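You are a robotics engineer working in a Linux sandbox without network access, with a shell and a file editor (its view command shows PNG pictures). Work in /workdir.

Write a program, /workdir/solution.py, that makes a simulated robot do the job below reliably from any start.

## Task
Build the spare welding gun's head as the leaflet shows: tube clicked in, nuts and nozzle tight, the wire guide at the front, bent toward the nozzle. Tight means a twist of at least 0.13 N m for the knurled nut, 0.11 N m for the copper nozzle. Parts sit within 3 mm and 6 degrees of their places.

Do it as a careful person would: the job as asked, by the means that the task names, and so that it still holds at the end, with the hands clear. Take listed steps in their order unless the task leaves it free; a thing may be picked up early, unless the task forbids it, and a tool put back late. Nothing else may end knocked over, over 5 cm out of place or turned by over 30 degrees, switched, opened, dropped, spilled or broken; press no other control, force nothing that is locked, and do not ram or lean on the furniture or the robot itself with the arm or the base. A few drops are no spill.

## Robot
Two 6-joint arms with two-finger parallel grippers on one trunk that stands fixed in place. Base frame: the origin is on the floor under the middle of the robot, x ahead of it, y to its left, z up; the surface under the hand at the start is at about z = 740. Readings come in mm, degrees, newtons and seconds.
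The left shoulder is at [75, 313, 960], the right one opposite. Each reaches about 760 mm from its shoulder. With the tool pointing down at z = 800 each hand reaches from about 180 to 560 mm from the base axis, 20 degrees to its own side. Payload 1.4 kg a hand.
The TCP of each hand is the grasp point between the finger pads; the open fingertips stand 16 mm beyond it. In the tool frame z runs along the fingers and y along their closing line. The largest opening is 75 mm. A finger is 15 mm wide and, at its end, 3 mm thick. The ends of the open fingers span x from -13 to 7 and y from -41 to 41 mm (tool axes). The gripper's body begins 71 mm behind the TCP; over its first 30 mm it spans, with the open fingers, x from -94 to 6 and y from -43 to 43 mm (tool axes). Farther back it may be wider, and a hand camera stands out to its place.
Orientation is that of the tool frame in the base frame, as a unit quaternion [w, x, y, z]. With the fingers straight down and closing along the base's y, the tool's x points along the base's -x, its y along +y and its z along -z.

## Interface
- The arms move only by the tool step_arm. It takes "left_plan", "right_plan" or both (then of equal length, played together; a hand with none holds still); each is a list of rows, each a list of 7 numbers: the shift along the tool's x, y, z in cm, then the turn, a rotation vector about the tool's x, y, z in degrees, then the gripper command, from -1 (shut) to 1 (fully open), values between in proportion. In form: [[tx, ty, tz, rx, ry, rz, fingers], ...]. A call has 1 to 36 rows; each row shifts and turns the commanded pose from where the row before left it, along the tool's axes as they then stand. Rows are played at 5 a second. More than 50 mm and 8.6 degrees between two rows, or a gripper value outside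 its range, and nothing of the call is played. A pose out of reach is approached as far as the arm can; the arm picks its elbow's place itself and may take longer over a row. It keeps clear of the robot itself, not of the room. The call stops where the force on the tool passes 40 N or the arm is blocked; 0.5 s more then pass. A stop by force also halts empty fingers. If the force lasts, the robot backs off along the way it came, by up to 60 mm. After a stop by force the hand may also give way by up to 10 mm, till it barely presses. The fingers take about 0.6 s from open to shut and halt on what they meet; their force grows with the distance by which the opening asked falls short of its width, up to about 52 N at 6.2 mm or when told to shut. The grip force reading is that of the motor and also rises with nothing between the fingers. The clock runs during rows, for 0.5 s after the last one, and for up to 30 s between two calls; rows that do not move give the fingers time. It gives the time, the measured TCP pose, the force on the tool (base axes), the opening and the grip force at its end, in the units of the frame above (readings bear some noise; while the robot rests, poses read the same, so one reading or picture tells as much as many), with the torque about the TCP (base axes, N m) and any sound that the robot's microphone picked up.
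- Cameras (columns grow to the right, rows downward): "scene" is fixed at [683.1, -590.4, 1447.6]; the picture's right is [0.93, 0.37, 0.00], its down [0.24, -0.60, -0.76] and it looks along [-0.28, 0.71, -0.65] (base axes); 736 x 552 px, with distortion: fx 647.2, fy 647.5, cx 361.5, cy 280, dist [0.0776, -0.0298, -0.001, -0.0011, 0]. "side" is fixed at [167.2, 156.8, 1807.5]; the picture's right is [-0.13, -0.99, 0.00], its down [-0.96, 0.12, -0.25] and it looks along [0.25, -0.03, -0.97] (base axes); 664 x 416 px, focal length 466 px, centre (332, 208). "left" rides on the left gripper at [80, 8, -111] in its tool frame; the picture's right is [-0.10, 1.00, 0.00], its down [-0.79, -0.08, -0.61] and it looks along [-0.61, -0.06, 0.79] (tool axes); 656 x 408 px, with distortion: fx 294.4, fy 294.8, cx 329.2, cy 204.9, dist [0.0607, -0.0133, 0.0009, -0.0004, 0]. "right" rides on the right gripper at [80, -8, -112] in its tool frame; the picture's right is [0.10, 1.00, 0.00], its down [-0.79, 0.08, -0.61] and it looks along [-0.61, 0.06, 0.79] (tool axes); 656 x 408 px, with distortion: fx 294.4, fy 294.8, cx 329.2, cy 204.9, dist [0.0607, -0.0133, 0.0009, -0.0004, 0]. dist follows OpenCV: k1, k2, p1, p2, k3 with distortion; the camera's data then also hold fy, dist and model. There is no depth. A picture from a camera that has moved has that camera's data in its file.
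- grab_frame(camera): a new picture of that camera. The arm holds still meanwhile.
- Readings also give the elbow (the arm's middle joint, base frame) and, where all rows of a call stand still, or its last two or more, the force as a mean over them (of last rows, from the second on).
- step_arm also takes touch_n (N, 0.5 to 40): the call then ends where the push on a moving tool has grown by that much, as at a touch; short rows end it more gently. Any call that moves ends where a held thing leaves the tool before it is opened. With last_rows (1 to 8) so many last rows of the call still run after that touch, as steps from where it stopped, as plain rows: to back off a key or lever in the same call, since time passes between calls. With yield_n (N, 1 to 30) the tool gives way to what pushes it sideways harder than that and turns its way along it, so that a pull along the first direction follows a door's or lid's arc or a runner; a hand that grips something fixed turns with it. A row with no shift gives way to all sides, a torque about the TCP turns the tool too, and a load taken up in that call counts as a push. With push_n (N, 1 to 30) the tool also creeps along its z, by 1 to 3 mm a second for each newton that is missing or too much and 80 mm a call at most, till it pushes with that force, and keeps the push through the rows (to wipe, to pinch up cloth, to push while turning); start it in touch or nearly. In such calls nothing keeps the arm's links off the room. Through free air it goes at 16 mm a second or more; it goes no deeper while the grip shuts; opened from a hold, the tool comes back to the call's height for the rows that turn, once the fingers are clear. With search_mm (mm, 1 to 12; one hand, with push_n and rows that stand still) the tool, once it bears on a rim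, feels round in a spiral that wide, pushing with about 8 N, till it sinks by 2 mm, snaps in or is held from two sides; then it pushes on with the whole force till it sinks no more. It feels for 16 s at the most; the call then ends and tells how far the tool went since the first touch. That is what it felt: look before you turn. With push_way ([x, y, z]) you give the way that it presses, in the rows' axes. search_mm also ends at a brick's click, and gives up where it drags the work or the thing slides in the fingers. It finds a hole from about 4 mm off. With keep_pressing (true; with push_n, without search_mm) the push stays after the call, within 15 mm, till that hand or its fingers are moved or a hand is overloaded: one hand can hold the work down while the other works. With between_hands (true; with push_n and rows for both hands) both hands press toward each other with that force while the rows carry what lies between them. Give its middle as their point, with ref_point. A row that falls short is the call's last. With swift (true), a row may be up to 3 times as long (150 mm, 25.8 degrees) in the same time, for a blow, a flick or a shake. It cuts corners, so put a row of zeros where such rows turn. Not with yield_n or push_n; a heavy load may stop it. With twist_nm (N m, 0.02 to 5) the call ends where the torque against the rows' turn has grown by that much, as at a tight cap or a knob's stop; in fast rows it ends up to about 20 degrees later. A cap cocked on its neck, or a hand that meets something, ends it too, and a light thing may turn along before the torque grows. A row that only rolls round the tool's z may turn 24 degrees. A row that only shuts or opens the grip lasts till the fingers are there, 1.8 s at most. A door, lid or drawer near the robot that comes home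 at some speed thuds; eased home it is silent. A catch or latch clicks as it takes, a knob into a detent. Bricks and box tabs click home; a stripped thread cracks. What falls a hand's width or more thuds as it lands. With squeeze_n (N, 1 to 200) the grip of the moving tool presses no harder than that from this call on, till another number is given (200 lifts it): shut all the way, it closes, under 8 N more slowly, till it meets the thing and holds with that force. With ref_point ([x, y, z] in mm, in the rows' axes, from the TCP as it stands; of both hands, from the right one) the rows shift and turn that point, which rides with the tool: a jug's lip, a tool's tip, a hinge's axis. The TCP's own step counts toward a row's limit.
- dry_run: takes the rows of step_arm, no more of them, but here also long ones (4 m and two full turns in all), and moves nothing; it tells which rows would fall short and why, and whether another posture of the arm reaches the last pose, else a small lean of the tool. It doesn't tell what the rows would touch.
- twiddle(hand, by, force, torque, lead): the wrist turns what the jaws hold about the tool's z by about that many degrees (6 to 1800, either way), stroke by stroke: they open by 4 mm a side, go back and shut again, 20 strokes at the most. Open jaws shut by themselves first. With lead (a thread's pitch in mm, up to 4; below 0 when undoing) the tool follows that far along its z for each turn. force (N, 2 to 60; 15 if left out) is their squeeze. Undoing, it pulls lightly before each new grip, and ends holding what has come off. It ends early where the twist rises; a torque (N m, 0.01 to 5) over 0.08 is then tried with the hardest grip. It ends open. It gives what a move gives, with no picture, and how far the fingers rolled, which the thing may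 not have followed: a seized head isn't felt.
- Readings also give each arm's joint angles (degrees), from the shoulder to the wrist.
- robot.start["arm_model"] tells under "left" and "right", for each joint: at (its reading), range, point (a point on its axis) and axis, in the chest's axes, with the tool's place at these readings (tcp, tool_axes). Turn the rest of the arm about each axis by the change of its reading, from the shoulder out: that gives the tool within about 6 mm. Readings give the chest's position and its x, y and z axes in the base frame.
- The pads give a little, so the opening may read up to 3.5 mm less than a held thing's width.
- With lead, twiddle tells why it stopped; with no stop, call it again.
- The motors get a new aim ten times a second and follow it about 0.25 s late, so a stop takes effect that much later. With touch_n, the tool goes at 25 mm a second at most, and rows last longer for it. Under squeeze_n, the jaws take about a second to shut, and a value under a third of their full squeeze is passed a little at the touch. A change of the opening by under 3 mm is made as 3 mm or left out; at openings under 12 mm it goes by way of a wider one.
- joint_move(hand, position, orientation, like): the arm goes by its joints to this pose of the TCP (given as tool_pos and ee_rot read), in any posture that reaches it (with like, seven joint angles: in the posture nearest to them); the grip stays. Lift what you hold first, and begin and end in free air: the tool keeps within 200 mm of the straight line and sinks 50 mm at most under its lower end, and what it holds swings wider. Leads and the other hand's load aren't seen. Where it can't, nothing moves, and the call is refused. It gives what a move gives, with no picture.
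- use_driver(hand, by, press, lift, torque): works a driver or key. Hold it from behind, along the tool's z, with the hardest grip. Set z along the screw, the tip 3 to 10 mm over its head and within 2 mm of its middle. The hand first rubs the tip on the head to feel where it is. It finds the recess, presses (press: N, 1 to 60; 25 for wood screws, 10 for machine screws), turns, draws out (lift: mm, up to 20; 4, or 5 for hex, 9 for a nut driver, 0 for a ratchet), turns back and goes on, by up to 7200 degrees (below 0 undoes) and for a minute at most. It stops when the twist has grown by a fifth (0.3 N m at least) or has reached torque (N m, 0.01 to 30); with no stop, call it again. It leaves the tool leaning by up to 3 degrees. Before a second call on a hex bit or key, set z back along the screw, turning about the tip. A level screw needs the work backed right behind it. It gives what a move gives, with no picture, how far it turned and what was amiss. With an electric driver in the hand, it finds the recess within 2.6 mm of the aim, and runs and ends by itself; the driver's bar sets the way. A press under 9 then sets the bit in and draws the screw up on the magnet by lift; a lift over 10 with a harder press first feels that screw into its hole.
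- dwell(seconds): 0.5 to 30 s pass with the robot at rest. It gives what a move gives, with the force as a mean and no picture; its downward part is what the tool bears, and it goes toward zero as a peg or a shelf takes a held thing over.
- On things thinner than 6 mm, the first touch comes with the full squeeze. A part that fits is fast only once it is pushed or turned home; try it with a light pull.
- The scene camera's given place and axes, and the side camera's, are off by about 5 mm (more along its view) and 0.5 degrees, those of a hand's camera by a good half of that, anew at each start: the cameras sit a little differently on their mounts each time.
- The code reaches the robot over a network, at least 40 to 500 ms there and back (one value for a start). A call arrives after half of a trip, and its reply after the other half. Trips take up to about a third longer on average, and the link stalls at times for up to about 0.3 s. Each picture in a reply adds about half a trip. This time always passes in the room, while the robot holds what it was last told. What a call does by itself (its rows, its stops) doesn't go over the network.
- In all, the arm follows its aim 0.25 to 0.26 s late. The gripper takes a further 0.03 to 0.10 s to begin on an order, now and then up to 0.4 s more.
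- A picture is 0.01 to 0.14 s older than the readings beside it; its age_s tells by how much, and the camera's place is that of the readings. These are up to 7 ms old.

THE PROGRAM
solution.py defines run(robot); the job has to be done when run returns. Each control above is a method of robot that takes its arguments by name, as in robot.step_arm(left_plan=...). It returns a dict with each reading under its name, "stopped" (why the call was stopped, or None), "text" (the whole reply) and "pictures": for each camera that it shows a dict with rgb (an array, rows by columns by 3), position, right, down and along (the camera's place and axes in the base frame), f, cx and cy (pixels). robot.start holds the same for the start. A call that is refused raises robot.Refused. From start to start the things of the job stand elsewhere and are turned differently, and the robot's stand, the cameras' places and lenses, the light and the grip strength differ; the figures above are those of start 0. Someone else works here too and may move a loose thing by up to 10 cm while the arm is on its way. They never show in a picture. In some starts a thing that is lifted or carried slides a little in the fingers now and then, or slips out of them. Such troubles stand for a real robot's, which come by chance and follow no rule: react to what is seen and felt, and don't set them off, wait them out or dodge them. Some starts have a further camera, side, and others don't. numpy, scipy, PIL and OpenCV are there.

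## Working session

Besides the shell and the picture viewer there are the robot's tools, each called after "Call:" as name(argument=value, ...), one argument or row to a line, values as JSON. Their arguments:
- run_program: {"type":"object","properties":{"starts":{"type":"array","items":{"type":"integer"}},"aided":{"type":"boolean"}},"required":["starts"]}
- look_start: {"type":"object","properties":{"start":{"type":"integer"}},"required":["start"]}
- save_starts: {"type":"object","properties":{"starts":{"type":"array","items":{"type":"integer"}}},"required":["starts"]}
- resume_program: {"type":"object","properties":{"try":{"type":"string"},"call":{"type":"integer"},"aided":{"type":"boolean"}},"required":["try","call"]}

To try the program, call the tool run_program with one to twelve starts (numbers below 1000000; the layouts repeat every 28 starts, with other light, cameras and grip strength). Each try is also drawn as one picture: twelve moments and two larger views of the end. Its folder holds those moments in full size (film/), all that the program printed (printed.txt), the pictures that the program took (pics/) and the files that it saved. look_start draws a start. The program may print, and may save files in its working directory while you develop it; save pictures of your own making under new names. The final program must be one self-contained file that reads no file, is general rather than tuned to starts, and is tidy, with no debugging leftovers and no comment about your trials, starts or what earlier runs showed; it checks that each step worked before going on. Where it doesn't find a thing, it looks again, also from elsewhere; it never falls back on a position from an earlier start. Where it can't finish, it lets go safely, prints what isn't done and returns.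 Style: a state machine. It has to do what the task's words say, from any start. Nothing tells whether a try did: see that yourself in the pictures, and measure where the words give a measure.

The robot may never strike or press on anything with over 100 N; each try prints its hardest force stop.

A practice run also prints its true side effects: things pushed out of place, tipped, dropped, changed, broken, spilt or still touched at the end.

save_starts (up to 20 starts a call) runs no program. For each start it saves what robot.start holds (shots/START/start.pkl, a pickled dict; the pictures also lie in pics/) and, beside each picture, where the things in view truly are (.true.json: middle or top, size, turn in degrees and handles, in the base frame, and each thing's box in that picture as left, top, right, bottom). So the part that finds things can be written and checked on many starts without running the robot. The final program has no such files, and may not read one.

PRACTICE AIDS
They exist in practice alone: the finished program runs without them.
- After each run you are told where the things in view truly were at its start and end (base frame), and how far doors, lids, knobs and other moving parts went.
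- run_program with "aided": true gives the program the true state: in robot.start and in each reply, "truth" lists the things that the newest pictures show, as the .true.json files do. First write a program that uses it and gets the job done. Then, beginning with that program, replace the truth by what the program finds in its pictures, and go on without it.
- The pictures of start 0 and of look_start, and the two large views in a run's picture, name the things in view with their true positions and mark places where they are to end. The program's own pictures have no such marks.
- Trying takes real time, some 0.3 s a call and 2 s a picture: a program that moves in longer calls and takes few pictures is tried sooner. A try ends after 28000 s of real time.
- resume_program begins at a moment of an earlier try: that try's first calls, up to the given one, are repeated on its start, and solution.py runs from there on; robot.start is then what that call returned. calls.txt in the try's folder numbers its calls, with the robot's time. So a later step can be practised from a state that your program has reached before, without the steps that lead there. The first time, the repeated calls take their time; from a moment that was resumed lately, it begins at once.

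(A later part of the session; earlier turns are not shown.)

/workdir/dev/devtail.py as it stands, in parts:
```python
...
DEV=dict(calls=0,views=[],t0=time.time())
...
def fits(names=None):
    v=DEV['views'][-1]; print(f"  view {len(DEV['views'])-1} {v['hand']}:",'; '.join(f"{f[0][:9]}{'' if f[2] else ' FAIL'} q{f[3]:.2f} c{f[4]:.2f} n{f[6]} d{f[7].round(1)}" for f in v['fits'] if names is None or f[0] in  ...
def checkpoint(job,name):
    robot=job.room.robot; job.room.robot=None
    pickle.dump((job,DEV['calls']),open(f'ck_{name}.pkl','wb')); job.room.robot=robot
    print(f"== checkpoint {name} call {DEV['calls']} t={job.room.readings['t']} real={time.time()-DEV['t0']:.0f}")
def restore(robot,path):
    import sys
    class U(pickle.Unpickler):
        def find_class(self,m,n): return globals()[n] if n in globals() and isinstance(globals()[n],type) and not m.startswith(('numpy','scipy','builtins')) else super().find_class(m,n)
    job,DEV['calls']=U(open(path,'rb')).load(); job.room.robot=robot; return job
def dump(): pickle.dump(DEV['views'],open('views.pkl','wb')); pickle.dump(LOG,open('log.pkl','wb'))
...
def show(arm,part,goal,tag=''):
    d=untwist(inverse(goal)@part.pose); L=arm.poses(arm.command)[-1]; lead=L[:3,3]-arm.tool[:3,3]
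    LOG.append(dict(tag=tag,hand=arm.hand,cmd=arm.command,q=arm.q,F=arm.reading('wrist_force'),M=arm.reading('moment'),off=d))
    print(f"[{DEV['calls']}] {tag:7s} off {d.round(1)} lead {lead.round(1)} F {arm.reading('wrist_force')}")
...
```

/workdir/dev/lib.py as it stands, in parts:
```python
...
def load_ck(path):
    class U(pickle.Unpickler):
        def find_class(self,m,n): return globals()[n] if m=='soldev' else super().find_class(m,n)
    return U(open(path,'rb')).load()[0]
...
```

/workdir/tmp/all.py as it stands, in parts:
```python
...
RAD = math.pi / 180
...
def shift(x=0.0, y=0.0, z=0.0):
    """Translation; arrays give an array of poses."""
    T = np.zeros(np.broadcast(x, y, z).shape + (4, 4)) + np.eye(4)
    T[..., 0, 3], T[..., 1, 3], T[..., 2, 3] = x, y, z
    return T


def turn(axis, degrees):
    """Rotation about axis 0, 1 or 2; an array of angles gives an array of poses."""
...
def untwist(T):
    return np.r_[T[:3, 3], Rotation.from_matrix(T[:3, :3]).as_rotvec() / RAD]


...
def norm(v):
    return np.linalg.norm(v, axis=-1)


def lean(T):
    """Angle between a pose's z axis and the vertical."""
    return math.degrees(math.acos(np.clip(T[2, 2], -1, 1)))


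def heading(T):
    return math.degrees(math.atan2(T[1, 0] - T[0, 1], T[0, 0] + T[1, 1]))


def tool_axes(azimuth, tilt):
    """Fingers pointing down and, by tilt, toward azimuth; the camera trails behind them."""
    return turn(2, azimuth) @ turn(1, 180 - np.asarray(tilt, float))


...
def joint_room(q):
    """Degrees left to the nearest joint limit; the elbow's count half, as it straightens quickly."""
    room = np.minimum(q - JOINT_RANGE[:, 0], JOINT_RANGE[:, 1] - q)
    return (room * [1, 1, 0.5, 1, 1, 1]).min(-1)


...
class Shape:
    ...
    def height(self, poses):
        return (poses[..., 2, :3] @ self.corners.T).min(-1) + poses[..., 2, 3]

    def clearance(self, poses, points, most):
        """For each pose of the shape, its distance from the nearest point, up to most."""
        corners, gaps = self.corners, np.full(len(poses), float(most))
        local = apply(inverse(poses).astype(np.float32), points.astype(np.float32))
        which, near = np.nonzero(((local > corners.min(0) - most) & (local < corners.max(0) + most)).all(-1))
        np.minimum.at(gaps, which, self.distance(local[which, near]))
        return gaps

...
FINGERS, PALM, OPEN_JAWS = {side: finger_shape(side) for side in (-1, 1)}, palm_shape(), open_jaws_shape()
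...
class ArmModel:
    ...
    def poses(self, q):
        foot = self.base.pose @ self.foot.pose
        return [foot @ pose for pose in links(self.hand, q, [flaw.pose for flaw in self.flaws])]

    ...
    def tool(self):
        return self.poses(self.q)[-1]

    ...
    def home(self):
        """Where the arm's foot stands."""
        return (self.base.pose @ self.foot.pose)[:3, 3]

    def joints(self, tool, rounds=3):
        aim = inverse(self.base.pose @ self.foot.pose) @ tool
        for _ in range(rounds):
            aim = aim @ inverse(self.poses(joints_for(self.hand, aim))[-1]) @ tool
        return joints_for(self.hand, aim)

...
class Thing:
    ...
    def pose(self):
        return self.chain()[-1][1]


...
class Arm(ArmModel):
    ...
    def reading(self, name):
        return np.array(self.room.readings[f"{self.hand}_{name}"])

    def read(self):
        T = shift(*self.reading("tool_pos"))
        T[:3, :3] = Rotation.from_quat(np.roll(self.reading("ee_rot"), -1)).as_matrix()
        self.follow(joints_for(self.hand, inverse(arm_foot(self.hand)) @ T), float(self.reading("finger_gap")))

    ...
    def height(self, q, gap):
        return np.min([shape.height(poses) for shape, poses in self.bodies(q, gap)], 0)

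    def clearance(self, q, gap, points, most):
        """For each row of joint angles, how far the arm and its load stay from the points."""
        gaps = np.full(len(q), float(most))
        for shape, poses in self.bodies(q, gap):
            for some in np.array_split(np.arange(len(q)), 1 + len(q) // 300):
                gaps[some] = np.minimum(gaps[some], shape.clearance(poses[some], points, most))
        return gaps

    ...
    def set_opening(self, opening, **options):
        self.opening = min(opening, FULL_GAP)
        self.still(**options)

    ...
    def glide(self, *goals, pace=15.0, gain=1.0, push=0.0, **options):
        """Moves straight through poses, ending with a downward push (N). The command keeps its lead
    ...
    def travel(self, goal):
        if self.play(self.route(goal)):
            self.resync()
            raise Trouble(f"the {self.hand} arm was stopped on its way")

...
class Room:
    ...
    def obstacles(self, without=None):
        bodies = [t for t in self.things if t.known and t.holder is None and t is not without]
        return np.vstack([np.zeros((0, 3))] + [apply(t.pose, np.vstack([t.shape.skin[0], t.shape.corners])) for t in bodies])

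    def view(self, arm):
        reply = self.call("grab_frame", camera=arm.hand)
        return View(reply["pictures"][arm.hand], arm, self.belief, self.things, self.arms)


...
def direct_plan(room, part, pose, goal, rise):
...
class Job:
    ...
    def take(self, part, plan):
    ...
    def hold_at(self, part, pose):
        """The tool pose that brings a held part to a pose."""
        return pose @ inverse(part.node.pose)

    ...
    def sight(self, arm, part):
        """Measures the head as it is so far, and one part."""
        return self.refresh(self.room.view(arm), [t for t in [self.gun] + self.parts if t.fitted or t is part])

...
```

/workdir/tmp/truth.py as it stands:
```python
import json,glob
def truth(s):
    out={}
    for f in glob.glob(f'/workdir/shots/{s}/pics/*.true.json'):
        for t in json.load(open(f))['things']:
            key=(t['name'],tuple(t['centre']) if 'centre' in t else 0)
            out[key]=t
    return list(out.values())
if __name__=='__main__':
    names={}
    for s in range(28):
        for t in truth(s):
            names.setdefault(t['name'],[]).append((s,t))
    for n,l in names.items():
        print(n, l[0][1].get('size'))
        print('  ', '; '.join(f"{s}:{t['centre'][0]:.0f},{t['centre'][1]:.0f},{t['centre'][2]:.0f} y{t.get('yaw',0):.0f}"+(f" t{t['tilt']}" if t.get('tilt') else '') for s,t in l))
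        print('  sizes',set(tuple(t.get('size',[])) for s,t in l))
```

```bash
cd /workdir; cat src/d_world.py
```

```text
# ---------------------------------------------------------------------------------------------
# The estimate of the room: one Kalman filter over the arms' errors and the things' poses
# ---------------------------------------------------------------------------------------------

TABLE_HEIGHT = 740.0
FINGERS, PALM, OPEN_JAWS = {side: finger_shape(side) for side in (-1, 1)}, palm_shape(), open_jaws_shape()


def variances(*sigmas):
    return np.diag(np.square(np.array(sigmas, float)))


class Node:
    """An uncertain pose; span names its six numbers in the filter."""

    def __init__(self, pose, span):
        self.pose, self.span = pose, span


class Belief:
    def __init__(self):
        self.cov, self.nodes = np.zeros((0, 0)), []

    def add(self, pose, cov):
        self.cov = np.pad(self.cov, (0, 6))
        self.nodes.append(Node(pose, slice(len(self.cov) - 6, len(self.cov))))
        self.reset(self.nodes[-1], pose, cov)
        return self.nodes[-1]

    def reset(self, node, pose, cov):
        self.fade(node, 0.0, cov)
        node.pose = pose

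    def fade(self, node, keep, cov):
        self.cov[node.span] *= keep
        self.cov[:, node.span] *= keep
        self.cov[node.span, node.span] += (1 - keep ** 2) * cov

    def loosen(self, node, cov):
        self.cov[node.span, node.span] += cov

    def rates(self, chain):
        """The twist of a chain's end, in the gun's frame, for each number of the filter."""
        rates = np.zeros((6, len(self.cov)))
        for node, pose in chain:
            rates[:, node.span] = adjoint(pose)
        return rates

    def fuse(self, relation, pose, firmness, pull):
        """Takes in a measured pose; relation() gives its expected value and that value's rates."""
        moved = np.zeros(len(self.cov))
        for _ in range(3):
            expected, rates = relation()
            gap = untwist(inverse(pose) @ expected) - rates @ moved
            gain = self.cov @ rates.T @ np.linalg.inv(np.eye(6) + firmness @ rates @ self.cov @ rates.T)
            step = gain @ (pull - firmness @ gap) - moved
            for node in self.nodes:
                node.pose = node.pose @ twist(step[node.span])
            moved += step
        self.cov -= gain @ firmness @ rates @ self.cov
        self.cov = (self.cov + self.cov.T) / 2


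class ArmModel:
    """Where the tool and its camera truly are for given joint readings."""

    SWAY = variances(0.7, 0.9, 0.7, 0.13, 0.13, 0.13)

    def __init__(self, hand, belief, base):
        self.hand, self.belief, self.base = hand, belief, base
        self.foot = belief.add(arm_foot(hand), variances(4, 4, 4, 0.6, 0.6, 0.6))
        self.flaws = []
        for axis, sigma in zip((2, 1, 1, 1, 0, 2), (1.2, 1.2, 1.5, 3.0, 1.5, 1.5)):
            self.flaws.append(belief.add(np.eye(4), variances(0.7, 0.4, 1.2, *np.where(np.arange(3) == axis, sigma, 0.15))))
        self.flaws.append(belief.add(np.eye(4), self.SWAY))
        self.mount = belief.add(camera_mount(hand), variances(2.5, 2.5, 4, 0.35, 0.35, 0.35))
        self.q, self.gap = None, FULL_GAP

    def follow(self, q, gap):
        """The part of the error that the joints don't explain, such as their play, changes as the arm moves."""
        if self.q is not None:
            keep = math.exp(-norm(q - self.q) / 30)
            sway = self.flaws[-1]
            sway.pose = blend(np.eye(4), sway.pose, keep)
            self.belief.fade(sway, min(keep, 0.8) if norm(q - self.q) > 0.3 else keep, self.SWAY)
        self.q, self.gap = q, gap

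    def poses(self, q):
        foot = self.base.pose @ self.foot.pose
        return [foot @ pose for pose in links(self.hand, q, [flaw.pose for flaw in self.flaws])]

    def chain(self):
        return [(self.base, self.base.pose), (self.foot, self.base.pose @ self.foot.pose),
                *zip(self.flaws, self.poses(self.q))]

    def camera_chain(self):
        chain = self.chain()
        return chain + [(self.mount, chain[-1][1] @ self.mount.pose)]

    @property
    def tool(self):
        return self.poses(self.q)[-1]

    @property
    def camera(self):
        return self.tool @ self.mount.pose

    @property
    def home(self):
        """Where the arm's foot stands."""
        return (self.base.pose @ self.foot.pose)[:3, 3]

    def joints(self, tool, rounds=3):
        aim = inverse(self.base.pose @ self.foot.pose) @ tool
        for _ in range(rounds):
            aim = aim @ inverse(self.poses(joints_for(self.hand, aim))[-1]) @ tool
        return joints_for(self.hand, aim)

    def gripper(self, tool, gap):
        return [(PALM, tool)] + [(FINGERS[side], tool @ shift(y=side * gap / 2)) for side in FINGERS]


class Thing:
    """Rests are the ways it can lie on the table, each with the turn after which it looks the same."""

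    def __init__(self, name, shape, rests):
        self.name, self.shape, self.rests = name, shape, rests
        self.node = None
        self.known = self.fitted = False
        self.holder = None

    def chain(self):
        if self.holder is None:
            return [(self.node, self.node.pose)]
        chain = self.holder.chain()
        return chain + [(self.node, chain[-1][1] @ self.node.pose)]

    @property
    def pose(self):
        return self.chain()[-1][1]


def on_table(pose, slide, spin, lift=0.2, tip=0.2):
    """Covariance, in a thing's own frame, of sliding and spinning on a level surface."""
    A = np.kron(np.eye(2), pose[:3, :3].T)
    return A @ variances(slide, slide, lift, tip, tip, spin) @ A.T


class View(Picture):
    """A picture of a hand's camera, tied to the estimate of the room."""

    def __init__(self, data, arm, belief, things, arms):
        super().__init__(data)
        self.arm, self.belief, self.things, self.arms = arm, belief, things, arms

    def _screen_for(self, thing):
        bodies = [(t.shape, t.pose) for t in self.things if t.known and t is not thing]
        bodies += [body for arm in self.arms for body in arm.gripper(arm.tool, arm.gap)]
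        back = inverse(self.arm.camera)
        self.screens = [(shape, back @ pose) for shape, pose in bodies]

    def _relation(self, chain):
        camera = self.arm.camera_chain()
        rates = self.belief.rates(chain) - self.belief.rates(camera)
        return inverse(camera[-1][1]) @ chain[-1][1], adjoint(inverse(chain[-1][1])) @ rates

    def _fuse(self, chain, match):
        eye = inverse(match.pose)[:3, 3]
        floor = variances(0.12, 0.12, 0.12, 0.1, 0.1, 0.1)
        floor[:3, :3] += np.outer(eye, eye) * 0.003 ** 2
        soften = np.linalg.inv(np.eye(6) + match.firmness @ floor)
        self.belief.fuse(lambda: self._relation(chain()), match.pose, soften @ match.firmness, soften @ match.pull)

    def spread(self, chain):
        pose, rates = self._relation(chain)
        return pose, 2.0 * rates @ self.belief.cov @ rates.T + variances(0.3, 0.3, 0.3, 0.2, 0.2, 0.2)

    def measure_jaws(self):
        self.screens = []
        match = Match(self, OPEN_JAWS, *self.spread(self.arm.chain()))
        if match.quality > 0.6:
            self._fuse(self.arm.chain, match)
        return match.quality > 0.6

    def showing(self, thing):
        """How many of the thing's edge samples the picture should show."""
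        self._screen_for(thing)
        return len(self.edge_model(thing.shape, inverse(self.arm.camera) @ thing.pose)[0])

    def measure(self, thing, guess=None, least=0.55):
        """Refines the estimate with the thing's edges; false if it isn't where it is expected."""
        self._screen_for(thing)
        match = Match(self, thing.shape, *(guess or self.spread(thing.chain())))
        match.colour, match.shown = self.colour_share(thing.shape, match.pose)
        self.last = match
        if match.samples < 15 or match.quality < least or match.colour < min(0.45, 2 * (0.8 - match.quality)):
            return False
        self._fuse(thing.chain, match)
        return True

    def on_level(self, pixels, height):
        camera = self.arm.camera
        rays = self.rays(np.atleast_2d(pixels)) @ camera[:3, :3].T
        return camera[:3, 3] + rays * (height - camera[2, 3]) / np.minimum(rays[:, 2:], -1e-3)

    def _free(self):
        """The pixels in which no known thing can hide the one looked for."""
        hidden = np.zeros(self.size[::-1], np.uint8)
        for shape, pose in self.screens:
            hidden |= self.silhouette([s for s in shape.solids if s.colour != "wood"], pose, self.size)
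        return 1 - cv2.dilate(hidden, np.ones((5, 5))).astype(np.float32)

    def _candidates(self, shape, rests):
        """Poses on the table whose outline covers a patch of the shape's colours, the best first."""
        free = self._free()
        maps = (free * np.max([self.colours[solid.colour] for solid in shape.solids], 0), free,
                free * (1 - np.maximum(self.colours["wood"], self.colours["brass"])))
        blobs = np.uint8(free * self.colours[shape.solids[0].colour] > 0.5)
        _, _, stats, centres = cv2.connectedComponentsWithStats(cv2.morphologyEx(blobs, cv2.MORPH_CLOSE, np.ones((3, 3))))
        found = []
        for area, centre in zip(stats[1:, cv2.CC_STAT_AREA], centres[1:]):
            covers = [c for rest in rests if area > 25 for c in self._covers(shape, *rest, area, centre, maps)]
            found += sorted(covers, key=lambda c: -c[0])[:3]
        return sorted((c for c in found if c[0] > 0.35), key=lambda c: -c[0])

    def _covers(self, shape, rest, period, area, centre, maps):
        camera = self.arm.camera
        points, _, colours = shape.skin
        middle = apply(rest, points[colours == shape.solids[0].colour].mean(0))
        spot = self.on_level(centre, middle[2])[0]
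        if norm(spot - camera[:3, 3]) > 750:
            return
        for yaw in np.arange(0, period, 12):
            pose = shift(*spot) @ turn(2, yaw) @ shift(*-middle) @ rest
            corners = self.pixels(apply(inverse(camera) @ pose, shape.corners))
            corner = np.floor(corners.min(0) - 6)
            size = np.ceil(corners.max(0) + 7 - corner).astype(int)
            mask = self.silhouette(shape.solids, inverse(camera) @ pose, size, corner)
            if size.max() > 600 or not 0.12 < area / (mask.sum() + 1) < 2.5:
                continue
            reach = 3 + size.max() // 5
            ring = cv2.dilate(mask, np.ones((11, 11))) - cv2.dilate(mask, np.ones((3, 3)))
            covered, shown, foreign = (
                cv2.matchTemplate(cv2.warpAffine(image, np.c_[np.eye(2), reach - corner], (size + 2 * reach).tolist()),
                                  np.float32(kernel / kernel.sum()), cv2.TM_CCORR)
                for image, kernel in zip(maps, (mask, mask, ring)))
            _, best, _, place = cv2.minMaxLoc(covered / (0.7 * shown + 0.3) * (1 - 0.9 * foreign))
            best *= min(1, 1.5 * mask.sum() / area)
            yield best, shift(*self.on_level(centre + place - reach, middle[2])[0] - spot) @ pose

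    def find(self, thing, rests):
        """Searches the table for a thing; gives its pose and the guess from which to measure it."""
        self._screen_for(thing)
        vivid = thing.shape.solids[0].colour in ("green", "blue", "red")
        best, back = (0.16 if vivid else 0.3, None), inverse(self.arm.camera)
        for cover, pose in self._candidates(thing.shape, rests)[:6]:
            eye = inverse(back @ pose)[:3, 3]
            spread = on_table(pose, 0.008 * norm(eye), 7, 1.5, 2.5)
            spread[:3, :3] += np.outer(eye, eye) * 0.02 ** 2
            match = Match(self, thing.shape, back @ pose, spread)
            merit = match.quality * cover * self.colour_share(thing.shape, match.pose)[0]
            if match.samples >= 15 and match.quality > 0.62 and merit > best[0]:
                best = merit, (pose, (match.pose, spread / 9))
        self.merit = best[0]
        return best[1]

    def find_sheet(self, sheet, width):
        """The pose of a sheet that stands on the table, from the line where white meets wood."""
        self._screen_for(sheet)
        rim = (self._free() * self.colours["white"] > 0.5) & (cv2.dilate(self.colours["wood"], np.ones((5, 5))) > 0.8)
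        spots = self.on_level(np.argwhere(rim)[:, ::-1], 0)[:, :2]
        spots = spots[norm(spots - self.arm.camera[:2, 3]) < 750]
        best = (60, None)
        for yaw in np.arange(-50, 51.0) if len(spots) else ():
            along, away = (spots @ turn(2, yaw)[:2, :2]).T
            counts, marks = np.histogram(away, np.arange(-1500, 1500, 3))
            line = marks[np.convolve(counts, np.ones(3), "same").argmax()] + 1.5
            on_line = np.sort(along[np.abs(away - line) < 5])
            if len(on_line) > best[0]:
                ends = on_line[[4, -5]]
                best = len(on_line), turn(2, yaw) @ shift(ends.mean(), line) if abs(np.ptp(ends) - width) < 35 else None
        return best[1]
```

```bash
cd /workdir; cat dev/devtail.py dev/mk.sh dev/x5.py dev/lib.py dev/n1.py
```

```text
# ---- development only
import pickle, time, os
np.set_printoptions(precision=2,suppress=True,linewidth=200)
DEV=dict(calls=0,views=[],t0=time.time())
_call=Room.call
def _count(self,name,**kw):
    DEV['calls']+=1; r=_call(self,name,**kw); self.readings.pop('pictures',None)
    if r.get('stopped'): print(f"   [{DEV['calls']}] stopped:",r['stopped'])
    for line in r['text'].split('\n'):
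        if any(w in line.lower() for w in ('sound','click','thud','crack','heard','microphone')): print(f"   [{DEV['calls']}] !!",line)
    return r
Room.call=_count
_view=Room.view
def _keep(self,arm):
    reply=self.call("grab_frame",camera=arm.hand); data=reply["pictures"][arm.hand]
    DEV['views'].append(dict(data=data,hand=arm.hand,call=DEV['calls'],readings=dict(self.readings),fits=[]))
    return View(data,arm,self.belief,self.things,self.arms)
Room.view=_keep
_measure=View.measure
def _logm(self,thing,*a,**k):
    before=inverse(self.arm.tool)@thing.pose; ok=_measure(self,thing,*a,**k); m=self.last
    d=(self.arm.tool[:3,:3]@((inverse(self.arm.tool)@thing.pose)[:3,3]-before[:3,3]))
    DEV['views'][-1]['fits'].append((thing.name,m.pose,ok,m.quality,m.colour,m.shown,m.samples,d))
    return ok
View.measure=_logm
def fits(names=None):
    v=DEV['views'][-1]; print(f"  view {len(DEV['views'])-1} {v['hand']}:",'; '.join(f"{f[0][:9]}{'' if f[2] else ' FAIL'} q{f[3]:.2f} c{f[4]:.2f} n{f[6]} d{f[7].round(1)}" for f in v['fits'] if names is None or f[0] in names))
def checkpoint(job,name):
    robot=job.room.robot; job.room.robot=None
    pickle.dump((job,DEV['calls']),open(f'ck_{name}.pkl','wb')); job.room.robot=robot
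    print(f"== checkpoint {name} call {DEV['calls']} t={job.room.readings['t']} real={time.time()-DEV['t0']:.0f}")
def restore(robot,path):
    import sys
    class U(pickle.Unpickler):
        def find_class(self,m,n): return globals()[n] if n in globals() and isinstance(globals()[n],type) and not m.startswith(('numpy','scipy','builtins')) else super().find_class(m,n)
    job,DEV['calls']=U(open(path,'rb')).load(); job.room.robot=robot; return job
def dump(): pickle.dump(DEV['views'],open('views.pkl','wb')); pickle.dump(LOG,open('log.pkl','wb'))
def _register():
    import sys,types
    m=types.ModuleType('soldev'); sys.modules['soldev']=m
    for n,c in list(globals().items()):
        if isinstance(c,type) and c.__module__==Room.__module__ and c is not Room: c.__module__='soldev'; setattr(m,n,c)
    Room.__module__='soldev'; m.Room=Room
_register()

LOG=[]
def show(arm,part,goal,tag=''):
    d=untwist(inverse(goal)@part.pose); L=arm.poses(arm.command)[-1]; lead=L[:3,3]-arm.tool[:3,3]
    LOG.append(dict(tag=tag,hand=arm.hand,cmd=arm.command,q=arm.q,F=arm.reading('wrist_force'),M=arm.reading('moment'),off=d))
    print(f"[{DEV['calls']}] {tag:7s} off {d.round(1)} lead {lead.round(1)} F {arm.reading('wrist_force')}")
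_play=Arm.play
def _logp(self,path,*a,**k):
    r=_play(self,path,*a,**k)
    LOG.append(dict(tag='play',call=DEV['calls'],hand=self.hand,cmd=self.command,q=self.q,j=np.delete(self.reading('joint angles'),2),F=self.reading('wrist_force'),M=self.reading('moment'),stop=r,load=self.load is not None,path=np.array(path)))
    return r
Arm.play=_logp
def seen(job,arm,part,ref):
    "vision-only pose of the held part against the gun"
    v=job.room.view(arm); v._screen_for(job.gun); m=Match(v,job.gun.shape,*v.spread(job.gun.chain())); v._screen_for(part); n=Match(v,part.shape,*v.spread(part.chain()))
    d=untwist(inverse(ref)@inverse(m.pose)@n.pose); e=untwist(inverse(ref)@inverse(m.pose)@inverse(arm.camera)@part.pose)
    print(f"        seen {d.round(1)}  gun only {e.round(1)}")
#!/bin/bash
# mk.sh [tail.py]: solution.py = src/*.py + devtail + tail
cd /workdir; cat src/*.py ${1:+dev/devtail.py dev/$1} > solution.py; python -c "import ast;ast.parse(open('solution.py').read())" && wc -l solution.py
def fix(job):
    for a in job.room.arms: a.aim=a.command; a.push=0
def run(robot):
    job=restore(robot,'/workdir/runs/010_start0/ck_survey.pkl'); room=job.room; fix(job)
    try:
      for n,part in enumerate(job.parts[:5]):
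        plan=direct_plan(room,part,part.pose,part.place,part.rise); arm=plan.arm
        print(part.name,arm.hand,plan.width,untwist(plan.grasp),lean(plan.goal@plan.grasp))
        job.take(part,plan); top=shift(z=plan.rise)@plan.goal
        arm.travel(arm.joints(job.hold_at(part,shift(z=20)@top)))
        if not job.enter(part,top): return
        if not job.lower(part,plan.goal,139-plan.goal[2,3]): return
        if n==0:
            for f in (5,10,20,0): arm.glide(job.hold_at(part,plan.goal),gain=0,push=f); show(arm,part,plan.goal,'press')
        job.let_go(part,min(plan.width+JAW_ROOM,FULL_GAP)); arm.glide(arm.tool@shift(z=-STANDOFF))
        part.fitted=True; room.belief.reset(part.node,plan.goal,variances(.4,.4,1.5,.6,.6,.6))
        job.check(arm); fits(); print(untwist(inverse(plan.goal)@part.pose))
        checkpoint(job,f'p{n}')
    finally: dump()
import glob,sys,pickle,time,os
_src=''.join(open(f).read() for f in sorted(glob.glob('/workdir/src/*.py')))
open('/workdir/tmp/all.py','w').write(_src)
exec(compile(_src,'/workdir/tmp/all.py','exec'))
sys.path.insert(0,'/workdir/tmp')
from truth import truth
from show import load,tile,crop,plot
np.set_printoptions(precision=2,suppress=True,linewidth=200)
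def start(s): return pickle.load(open(f'/workdir/shots/{s}/start.pkl','rb'))
def overlay(pic,items,f=3,box=None,pad=12):
    P=[pic.edge_model(sh,M)[0] for sh,M in items]; A=np.vstack(P)
    if box is None:
        if not len(A): return pic.rgb[::-1,::-1].copy()
        lo=np.maximum(A.min(0)-pad,0).astype(int); hi=np.minimum(A.max(0)+pad,pic.size).astype(int)
    else: lo=np.array(box[:2]); hi=np.array(box[2:])
    if f>20: f=f/max(hi-lo)
    im=cv2.resize(pic.rgb[lo[1]:hi[1],lo[0]:hi[0]],None,fx=f,fy=f,interpolation=cv2.INTER_CUBIC)
    for u in A: cv2.circle(im,tuple(np.round(((u-lo+.5)*f-.5)*16).astype(int)),14,(255,0,255),-1,cv2.LINE_AA,4)
    return np.ascontiguousarray(im[::-1,::-1])
def views(run,st='*'): return pickle.load(open(glob.glob(f'/workdir/runs/{int(run):03d}_start{st}/views.pkl')[0],'rb'))
SH={t.name:t.shape for t in parts_in_order()}; SH.update(gun=gun_shape(),leaflet=leaflet_shape(),block=block_shape(),stand=stand_shape())
def vshow(V,idx,n=3,scale=.66,box=None,names=None,marks=True):
    ims=[]
    for i in idx:
        v=V[i]; p=Picture(v['data']); items=[(SH[f[0]],f[1]) for f in v['fits'] if marks and (names is None or f[0] in names)]
        im=overlay(p,items or [(OPEN_JAWS,shift(z=-500))],scale,box=box or (0,0,656,408)); cv2.putText(im,f"{i} {v['hand'][0]}",(2,14),0,.5,(0,255,255),1); ims.append(im)
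    tile(ims,n)
PAL=dict(green=(0,200,0),blue=(0,80,255),red=(255,0,0),copper=(255,130,0),brass=(255,255,0),grey=(150,200,255),dark=(160,0,160),wood=(70,70,70))
def cmap(p):
    im=sum(p.colours[c][...,None]*np.array(v) for c,v in PAL.items()); im=np.maximum(im,p.colours['white'][...,None]*255)
    return np.clip(im,0,255).astype(np.uint8)[::-1,::-1]
def load_ck(path):
    class U(pickle.Unpickler):
        def find_class(self,m,n): return globals()[n] if m=='soldev' else super().find_class(m,n)
    return U(open(path,'rb')).load()[0]
def gun_in_base(s):
    T=truth(s); tube=[t for t in T if t['name']=='scale tube']; wire=[t for t in T if t['name']=='wire guide']
    t=tube[0]; G=shift(t['centre'][0],t['centre'][1],740)@turn(2,t['yaw'])
    return G@shift(-250,15,0)
exec(open('/workdir/dev/lib.py').read())
job=load_ck('/workdir/runs/022_start0/ck_p4.pkl'); room=job.room
for part in job.parts[5:7]:
  print(part.pose[:3,3])
  others=room.obstacles(part)
  for arm in room.arms:
    for tilt in (10,20,30,40,50,60,75,90):
      for depth in (4,8,11):
        az=np.arange(-90,271,10); tools=part.place@shift(z=15)@tool_axes(az,tilt)@shift(x=2,z=-depth)
        q=arm.joints(tools,2); cl=arm.clearance(q,28,others,9); r=np.minimum(joint_room(q),joint_room(arm.joints(shift(z=12)@tools,2)))
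        if depth==8 or tilt==30: print(arm.hand,tilt,depth,''.join(' ' if a<3 else str(int(max(c,0))) for a,c in zip(r,cl)))
```

View /workdir/start0/pics/000_scene.png

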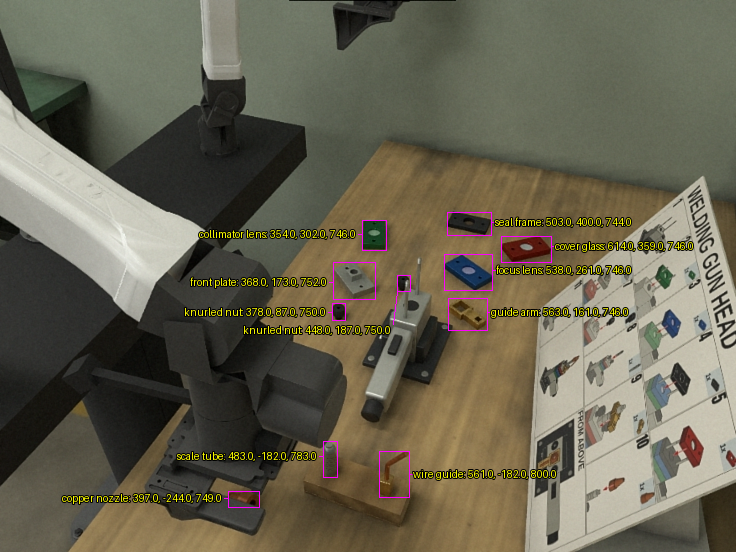

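```bash
cd /workdir; ls runs/022_start0 runs/022_start0/film; cat runs/022_start0/calls.txt | tail -5; python - <<'E'
import json
print(open('/workdir/shots/0/pics/'+[f for f in __import__('os').listdir('/workdir/shots/0/pics') if f.endswith('scene.true.json')][0]).read()[:3500])
E
```

```text
runs/022_start0:
calls.txt
ck_p0.pkl
ck_p1.pkl
ck_p2.pkl
ck_p3.pkl
ck_p4.pkl
film
film.png
log.pkl
pics
printed.txt
solution.py
views.pkl

runs/022_start0/film:
00_45s.png
01_58s.png
02_80s.png
03_90s.png
04_108s.png
05_120s.png
06_145s.png
07_162s.png
08_196s.png
09_219s.png
10_258s.png
11_273s.png
168 268.8 s step_arm
169 270.6 s step_arm
170 271.6 s step_arm
171 273.1 s step_arm
172 273.2 s grab_frame
{"time_s": 0.0, "things": [{"name": "collimator lens", "centre": [354.0, 302.0, 746.0], "size": [72.0, 40.0, 12.0], "yaw": 110.0, "tilt": 0, "foot_top_z": [740.0, 752.0], "box": [362, 220, 386, 250]}, {"name": "focus lens", "centre": [538.0, 261.0, 746.0], "size": [72.0, 40.0, 12.0], "yaw": 149.0, "tilt": 0, "foot_top_z": [740.0, 752.0], "box": [444, 254, 492, 290]}, {"name": "seal frame", "centre": [503.0, 400.0, 744.0], "size": [72.0, 40.0, 9.0], "yaw": 180.0, "tilt": 0, "foot_top_z": [740.0, 749.0], "box": [447, 212, 491, 235]}, {"name": "cover glass", "centre": [614.0, 359.0, 746.0], "size": [72.0, 40.0, 12.0], "yaw": 39.0, "tilt": 0, "foot_top_z": [740.0, 752.0], "box": [501, 236, 551, 262]}, {"name": "front plate", "centre": [368.0, 173.0, 752.0], "size": [72.0, 40.0, 24.0], "yaw": -41.0, "tilt": 0, "foot_top_z": [740.0, 764.0], "box": [333, 262, 375, 299]}, {"name": "guide arm", "centre": [563.0, 161.0, 746.0], "size": [28.0, 59.0, 12.0], "yaw": 60.0, "tilt": 0, "foot_top_z": [740.0, 752.0], "box": [448, 298, 487, 330]}, {"name": "wire guide", "centre": [561.0, -182.0, 800.0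], "size": [13.0, 30.0, 104.0], "yaw": -90.0, "tilt": 0, "foot_top_z": [748.0, 852.0], "box": [379, 451, 409, 497]}, {"name": "knurled nut", "centre": [448.0, 187.0, 750.0], "size": [20.0, 20.0, 21.0], "yaw": -75.0, "tilt": 0, "foot_top_z": [740.0, 761.0], "box": [397, 275, 410, 291]}, {"name": "knurled nut", "centre": [378.0, 87.0, 750.0], "size": [20.0, 20.0, 21.0], "yaw": 177.0, "tilt": 0, "foot_top_z": [740.0, 761.0], "box": [332, 303, 345, 320]}, {"name": "scale tube", "centre": [483.0, -182.0, 783.0], "size": [15.0, 15.0, 71.0], "yaw": -90.0, "tilt": 0, "foot_top_z": [748.0, 819.0], "box": [323, 441, 337, 477]}, {"name": "copper nozzle", "centre": [397.0, -244.0, 749.0], "size": [22.0, 22.0, 36.0], "yaw": 171.0, "tilt": 108, "foot_top_z": [733.0, 765.0], "box": [228, 491, 259, 507]}, {"name": "blue work t-shirt", "centre": [496.0, -558.0, 777.0], "corners": [[582.0, -603.0, 798.0], [614.0, -460.0, 741.0], [420.0, -424.0, 742.0], [391.0, -672.0, 751.0]], "top_z": 848.0, "own_corners": [[398.0, -598.0, 742.0], [491.0, -525.0, 743.0], [405.0, -445.0, 741.0], [448.0, -615.0, 741.0]], "lies_open": 0.14, "neck": [603.0, -456.0, 742.0]}]}
```

```bash
cd /workdir; cat >> dev/devtail.py <<'E'
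def tru(room,name,near=None):
    T=[t for t in room.readings.get('truth',[]) if t['name']==name]
    if near is not None and T: T=[min(T,key=lambda t:norm(np.array(t['centre'][:2])-near))]
    return ' | '.join(f"{t['centre']} yaw {t['yaw']} tilt {t['tilt']} z {t['foot_top_z']}" for t in T)
def wr(arm,tag=''):
    print(f"[{DEV['calls']}] {tag:7s} tcp {arm.tool[:3,3].round(1)} F {arm.reading('wrist_force')} M {arm.reading('moment')} gap {arm.gap} {arm.reading('finger_force')}")
E
cat > dev/n2.py <<'E'
def run(robot):
    job=restore(robot,'/workdir/runs/022_start0/ck_p4.pkl'); room=job.room
    try:
        part=job.parts[5]; arm=room.arms[0]
        keep=np.array([abs(lean(g)-150)<1 and abs(norm(g[:3,3]-[0,0,15])-8.2)<1.5 for g in part.grasps])
        part.grasps,part.widths,part.costs=part.grasps[keep],part.widths[keep],part.costs[keep]; print(keep.sum())
        plan=direct_plan(room,part,part.pose,part.place,part.rise); arm=plan.arm
        print(part.name,arm.hand,plan.width,untwist(plan.grasp),lean(plan.goal@plan.grasp),heading(plan.goal@plan.grasp@turn(1,180)))
        job.take(part,plan); top=shift(z=plan.rise)@plan.goal
        arm.travel(arm.joints(job.hold_at(part,shift(z=20)@top)))
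        job.plan=plan
        checkpoint(job,'n0')
        mouth=top; gain=.8
        away = mouth[:2, 3] - arm.home[:2]; side = np.array([-away[1], away[0]]) / norm(away)
        at=lambda spot,z: job.hold_at(part, shift(*spot, z) @ mouth); spot=np.zeros(2)
        for _ in range(4):
            arm.glide(at(spot, 10), at(spot + 7 * side, 10), at(spot, 8), at(spot, 4), pace=6, gain=gain)
            job.sight(arm, part); fits(["gun", part.name,'front plate']); print(tru(room,part.name,(498,90)))
            off, gain = part.pose[:3, 3] - mouth[:3, 3] - (*spot, 4), 0.7
            show(arm, part, mouth, "hover")
            if norm(off[:2]) < 0.9 and abs(off[2]) < 2.5: break
        arm.glide(at(spot, -5), pace=2, gain=0.4); show(arm, part, mouth, "land")
        job.sight(arm, part); fits(["gun", part.name]); print(tru(room,part.name,(498,90))); show(arm, part, mouth, "land")
        arm.glide(at(spot, -5), pace=2, gain=0,push=4); show(arm, part, mouth, "push")
        job.sight(arm, part); fits(["gun", part.name]); print(tru(room,part.name,(498,90))); show(arm, part, mouth, "land")
        checkpoint(job,'n1')
    finally: dump()
E
dev/mk.sh n2.py
```

```text
1509 solution.py
```

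Call:
resume_program(
  try="022_start0",
  call=172,
  aided=true,
)

```text
start 0: the program ran to its end; ended at 311 s after 23 calls; force stops 0; side effects: gh nut1 is still touched; picture: runs/023_start0/film.png
truly, at the start (base frame, mm): collimator lens middle [354.0, 302.0, 746.0], turned 110.0 degrees; focus lens middle [538.0, 261.0, 746.0], turned 149.0 degrees; seal frame middle [503.0, 400.0, 744.0], turned 180.0 degrees; cover glass middle [614.0, 359.0, 746.0], turned 39.0 degrees; front plate middle [368.0, 173.0, 752.0], turned -41.0 degrees; guide arm middle [563.0, 161.0, 746.0], turned 60.0 degrees; wire guide middle [561.0, -182.0, 800.0], turned -90.0 degrees; knurled nut middle [448.0, 187.0, 750.0], turned -75.0 degrees; knurled nut middle [378.0, 87.0, 750.0], turned 177.0 degrees; scale tube middle [483.0, -182.0, 783.0], turned -90.0 degrees; copper nozzle middle [397.0, -244.0, 749.0], turned 171.0 degrees; blue work t-shirt middle [496.0, -558.0, 777.0], its own corners (two of the hem, then the upper outer ends) [[398.0, -598.0, 742.0], [491.0, -525.0, 743.0], [405.0, -445.0, 741.0], [448.0, -615.0, 741.0]], the middle of its top edge [603.0, -456.0, 742.0], 14% lying open
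truly, at the end (base frame, mm): collimator lens middle [498.0, 68.0, 828.0], turned 90.0 degrees; focus lens middle [498.0, 68.0, 840.0], turned 90.0 degrees; seal frame middle [498.0, 67.0, 850.0], turned 90.0 degrees; cover glass middle [498.0, 67.0, 861.0], turned -90.0 degrees; front plate middle [498.0, 68.0, 879.0], turned -89.0 degrees; guide arm middle [563.0, 161.0, 746.0], turned 60.0 degrees; wire guide middle [561.0, -182.0, 800.0], turned -90.0 degrees; knurled nut middle [448.0, 187.0, 750.0], turned -75.0 degrees; knurled nut middle [498.0, 94.0, 894.0], turned 43.0 degrees; scale tube middle [483.0, -182.0, 783.0], turned -90.0 degrees; copper nozzle middle [397.0, -244.0, 749.0], turned 171.0 degrees; gun leaflet middle [785.0, 16.0, 873.0], turned -83.0 degrees; blue work t-shirt middle [496.0, -558.0, 777.0], its own corners (two of the hem, then the upper outer ends) [[398.0, -598.0, 742.0], [491.0, -525.0, 743.0], [405.0, -445.0, 741.0], [448.0, -615.0, 741.0]], the middle of its top edge [603.0, -456.0, 742.0], 14% lying open
2
knurled nut left 20 [   1.25   -1.25   22.06  -57.99 -140.    -15.54] 150.0 180.0
== checkpoint n0 call 185 t=298.2 real=239
  view 1 left: gun q0.86 c0.71 n102 d[ 2.4 -0.6  0.7]; front pla q0.81 c0.94 n84 d[-0.2  0.6 -0.4]; knurled n q0.66 c0.97 n32 d[1.  0.2 0.1]
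[500.0, 96.0, 903.0] yaw 43.0 tilt 1 z [892.0, 914.0]
[187] hover   off [-0.1 -3.5  4.3 -0.7 -0.7  0.4] lead [ 1.3  0.7 -0.8] F [1.1 0.7 0.5]
  view 2 left: gun q0.86 c0.67 n95 d[-0.8  0.2  0.1]; front pla q0.81 c0.92 n82 d[-0.1  0.2 -0.3]; knurled n q0.61 c0.98 n32 d[-0.3  0.  -0.6]
[498.0, 94.0, 902.0] yaw 43.0 tilt 0 z [891.0, 913.0]
[189] hover   off [-0.4 -0.8  3.  -0.7 -0.6 -0.1] lead [ 1.5  0.4 -0. ] F [ 0.9 -0.6 -0.2]
  view 3 left: gun q0.86 c0.71 n91 d[ 0.1 -0.4  0.2]; front pla q0.82 c0.92 n80 d[ 0.2  0.2 -0.2]; knurled n FAIL q0.51 c0.98 n32 d[0. 0. 0.]
[497.0, 94.0, 902.0] yaw 43.0 tilt 1 z [891.0, 912.0]
[191] hover   off [ 0.2  0.2  2.5  0.2 -0.3  0.1] lead [1.1 1.3 1.2] F [ 1.5 -0.6  0.6]
[192] land    off [-0.8 -0.1 -1.5 -0.2  0.   0.1] lead [ 0.7  0.4 -3.2] F [1.2 0.  0.4]
  view 4 left: gun q0.86 c0.63 n92 d[0.1 0.2 0.2]; knurled n q0.64 c0.99 n32 d[-0.3  0.  -0.3]
[498.0, 93.0, 898.0] yaw 43.0 tilt 1 z [887.0, 909.0]
[193] land    off [-0.4 -0.4 -1.8 -0.8 -0.7  0.2] lead [ 0.7  0.4 -3.2] F [1.2 0.  0.4]
[194] push    off [ 0.5 -1.2 -6.5 -0.5 -0.4  0.3] lead [ -4.8  -5.1 -17.5] F [-1.3  0.2  3.4]
  view 5 left: gun q0.85 c0.64 n86 d[-1.  -0.3 -0.2]; knurled n q0.72 c0.97 n32 d[-0.   0.  -0.5]
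[498.0, 94.0, 894.0] yaw 43.0 tilt 0 z [884.0, 905.0]
[195] land    off [-0.1 -0.9 -6.4 -0.7 -0.6  0.3] lead [ -4.8  -5.  -17.5] F [-1.3  0.2  3.4]
== checkpoint n1 call 195 t=310.5 real=259
```

```bash
cd /workdir; cat > dev/n3.py <<'E'
def run(robot):
    job=restore(robot,'/workdir/runs/023_start0/ck_n1.pkl'); room=job.room
    try:
        part=job.parts[5]; arm=part.holder; c=part.place[:3,3]*[1,1,0]
        def spin(deg,drop=0,**k):
            T=arm.poses(arm.aim)[-1]
            return arm.glide(*[shift(*c)@shift(z=-drop*s)@turn(2,deg*s)@shift(*-c)@T for s in np.linspace(0,1,2+int(abs(deg)/10))[1:]],gain=0,**k)
        def look(tag):
            room.view(arm); wr(arm,tag); print('          ',tru(room,part.name,(498,94)))
        arm.glide(job.hold_at(part,shift(z=4)@part.place),gain=.5,push=3); look('centre')
        spin(-35,push=3); look('turn')
        arm.glide(arm.poses(arm.aim)[-1],gain=0,push=-3); look('pull')
        arm.glide(arm.poses(arm.aim)[-1],gain=0,push=0); look('free')
        for k in range(6):
            arm.set_opening(32); 
            spin(70); 
            if k==0: look('back')
            arm.set_opening(0,squeeze_n=15); 
            if k==0: look('shut')
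            spin(-70,0.3); look('turn')
        checkpoint(job,'n2')
    finally: dump()
E
dev/mk.sh n3.py
```

```text
1504 solution.py
```

Call:
resume_program(
  try="023_start0",
  call=195,
  aided=true,
)

```text
start 0: the program ran to its end; ended at 380 s after 40 calls; force stops 0; side effects: gh front is still touched; gh nut1 is still touched; picture: runs/024_start0/film.png
truly, at the start (base frame, mm): collimator lens middle [354.0, 302.0, 746.0], turned 110.0 degrees; focus lens middle [538.0, 261.0, 746.0], turned 149.0 degrees; seal frame middle [503.0, 400.0, 744.0], turned 180.0 degrees; cover glass middle [614.0, 359.0, 746.0], turned 39.0 degrees; front plate middle [368.0, 173.0, 752.0], turned -41.0 degrees; guide arm middle [563.0, 161.0, 746.0], turned 60.0 degrees; wire guide middle [561.0, -182.0, 800.0], turned -90.0 degrees; knurled nut middle [448.0, 187.0, 750.0], turned -75.0 degrees; knurled nut middle [378.0, 87.0, 750.0], turned 177.0 degrees; scale tube middle [483.0, -182.0, 783.0], turned -90.0 degrees; copper nozzle middle [397.0, -244.0, 749.0], turned 171.0 degrees; blue work t-shirt middle [496.0, -558.0, 777.0], its own corners (two of the hem, then the upper outer ends) [[398.0, -598.0, 742.0], [491.0, -525.0, 743.0], [405.0, -445.0, 741.0], [448.0, -615.0, 741.0]], the middle of its top edge [603.0, -456.0, 742.0], 14% lying open
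truly, at the end (base frame, mm): collimator lens middle [498.0, 68.0, 828.0], turned 90.0 degrees; focus lens middle [498.0, 67.0, 840.0], turned 90.0 degrees; seal frame middle [498.0, 68.0, 850.0], turned 90.0 degrees; cover glass middle [498.0, 68.0, 861.0], turned -90.0 degrees; front plate middle [498.0, 68.0, 879.0], turned -91.0 degrees; guide arm middle [563.0, 161.0, 746.0], turned 60.0 degrees; wire guide middle [561.0, -182.0, 800.0], turned -90.0 degrees; knurled nut middle [448.0, 187.0, 750.0], turned -75.0 degrees; knurled nut middle [498.0, 94.0, 894.0], turned -161.0 degrees; scale tube middle [483.0, -182.0, 783.0], turned -90.0 degrees; copper nozzle middle [397.0, -244.0, 749.0], turned 171.0 degrees; gun leaflet middle [785.0, 16.0, 873.0], turned -83.0 degrees; blue work t-shirt middle [496.0, -558.0, 777.0], its own corners (two of the hem, then the upper outer ends) [[398.0, -598.0, 742.0], [491.0, -525.0, 743.0], [405.0, -445.0, 741.0], [448.0, -615.0, 741.0]], the middle of its top edge [603.0, -456.0, 742.0], 14% lying open
[197] centre  tcp [-26.9   0.5 161.2] F [1.4 2.2 2.1] M [-0.18  0.13  0.14] gap 18.9 27.3
           [498.0, 94.0, 894.0] yaw -176.0 tilt 0 z [883.0, 904.0]
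[199] turn    tcp [-25.5   1.  161.5] F [3.5 0.3 1.1] M [-0.11  0.08  0.13] gap 18.6 27.2
           [498.0, 94.0, 894.0] yaw 167.0 tilt 0 z [883.0, 904.0]
[201] pull    tcp [-26.8   2.  163.8] F [ 1.1  1.3 -2.7] M [-0.15  0.17 -0.07] gap 18.6 26.4
           [498.0, 94.0, 894.0] yaw 166.0 tilt 0 z [883.0, 904.0]
[203] free    tcp [-26.5   1.7 163. ] F [ 3.4  0.4 -0.2] M [-0.04  0.1   0.05] gap 18.6 26.9
           [498.0, 94.0, 894.0] yaw 166.0 tilt 0 z [883.0, 904.0]
[206] back    tcp [-16.2   2.2 160. ] F [-17.   13.1  -1.7] M [-0.65 -0.83  0.06] gap 32.6 4.7
           [498.0, 94.0, 894.0] yaw 173.0 tilt 0 z [883.0, 904.0]
[208] shut    tcp [-13.8   1.1 158.7] F [-5.   3.2 -0.6] M [-0.23 -0.35  0.36] gap 28.5 10.5
           [498.0, 94.0, 894.0] yaw -168.0 tilt 0 z [883.0, 904.0]
[210] turn    tcp [-20.5   9.4 159.4] F [-6.5  2.1  0.5] M [-0.31 -0.04  0.25] gap 42.2 16.0
           [498.0, 94.0, 893.0] yaw 102.0 tilt 0 z [883.0, 904.0]
[215] turn    tcp [ -3.3  -0.6 156.8] F [-6.8 -3.9  2.3] M [ 0.04 -0.01  0.02] gap 25.0 14.0
           [498.0, 94.0, 894.0] yaw -158.0 tilt 0 z [883.0, 904.0]
[220] turn    tcp [ -2.8  -0.5 156.8] F [-4.6 -5.1  4. ] M [0.09 0.1  0.07] gap 25.0 13.1
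           [498.0, 94.0, 894.0] yaw -157.0 tilt 0 z [883.0, 904.0]
[225] turn    tcp [ -3.   -0.6 156.6] F [-5.2 -4.9  4.6] M [0.15 0.13 0.07] gap 25.0 12.7
           [498.0, 94.0, 894.0] yaw -159.0 tilt 0 z [883.0, 904.0]
[230] turn    tcp [ -3.   -0.8 156.4] F [-5.4 -3.7  7. ] M [0.17 0.16 0.13] gap 25.0 12.8
           [498.0, 94.0, 894.0] yaw -159.0 tilt 0 z [883.0, 904.0]
[235] turn    tcp [ -2.7  -0.8 156.4] F [-5.3 -4.4  8. ] M [0.16 0.2  0.1 ] gap 25.3 12.7
           [498.0, 94.0, 894.0] yaw -161.0 tilt 0 z [883.0, 904.0]
== checkpoint n2 call 235 t=380.1 real=276
```

```bash
cd /workdir; cat > dev/n4.py <<'E'
exec(open('/workdir/dev/lib.py').read())
job=load_ck('/workdir/runs/022_start0/ck_p4.pkl'); room=job.room
az=np.arange(-90,271,10)
print(' '*16+''.join(f"{a:<9d}" for a in az[::9]))
for part in job.parts[5:7]:
  others=room.obstacles(part)
  for arm in room.arms:
    for tilt in (10,25,40,55,70,85):
      for low in (8,13):
        t=tool_axes(0,tilt); 
        # fingertip's middle 5 mm beyond the axis; lowest corner at height low
        G=t@shift(z=-16); G=shift(x=5*math.sin(tilt*RAD),z=low-FINGERS[1].height(G))@G
        tools=part.place@turn(2,az)@G
        q=arm.joints(tools,2); cl=arm.clearance(q,30,others,9); r=np.minimum(joint_room(q),joint_room(arm.joints(shift(z=12)@tools,2)))
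        print(f"{arm.hand:5s} {tilt:3d} {low:3d}   ",''.join(' ' if a<3 else str(int(max(c,0))) for a,c in zip(r,cl)))
E
python dev/n4.py
```

```text
                -90      0        90       180      270      
left   10   8         013565310000000000036           
left   10  13          46898643322112121147           
left   25   8           566652110000000014            
left   25  13           899987643111211136            
left   40   8           66666421000000001             
left   40  13           99999864211212225             
left   55   8            6666531000000001             
left   55  13            9999863122221135             
left   70   8              775210000000               
left   70  13              997411221112               
left   85   8               7410000000                
left   85  13               8521121111                
right  10   8                                         
right  10  13                                         
right  25   8                                         
right  25  13                                         
right  40   8                      0000024666         
right  40  13                      3122257999         
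right  55   8                     000000134666        
right  55  13                     222124578999        
right  70   8                     000000012352        
right  70  13                     221124566787        
right  85   8                      0000000004         
right  85  13                      2122223335         
left   10   8                                         
left   10  13                                         
left   25   8            666641000000001              
left   25  13            999863112211134              
left   40   8           5666641000000001              
left   40  13           9999975222221224              
left   55   8           4666431000000001              
left   55  13           8999875311222113              
left   70   8             5321000000000               
left   70  13             8765432112211               
left   85   8               000000000                 
left   85  13               332221111                 
right  10   8                                         
right  10  13                                         
right  25   8                      00001125           
right  25  13                       1134578           
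right  40   8                    0000001246666        
right  40  13                    2231224689999        
right  55   8                   000000013566666       
right  55  13                   212221135899999       
right  70   8                    0000000256666        
right  70  13                    1122211479999        
right  85   8                     00000014788         
right  85  13                     11122225799         
```

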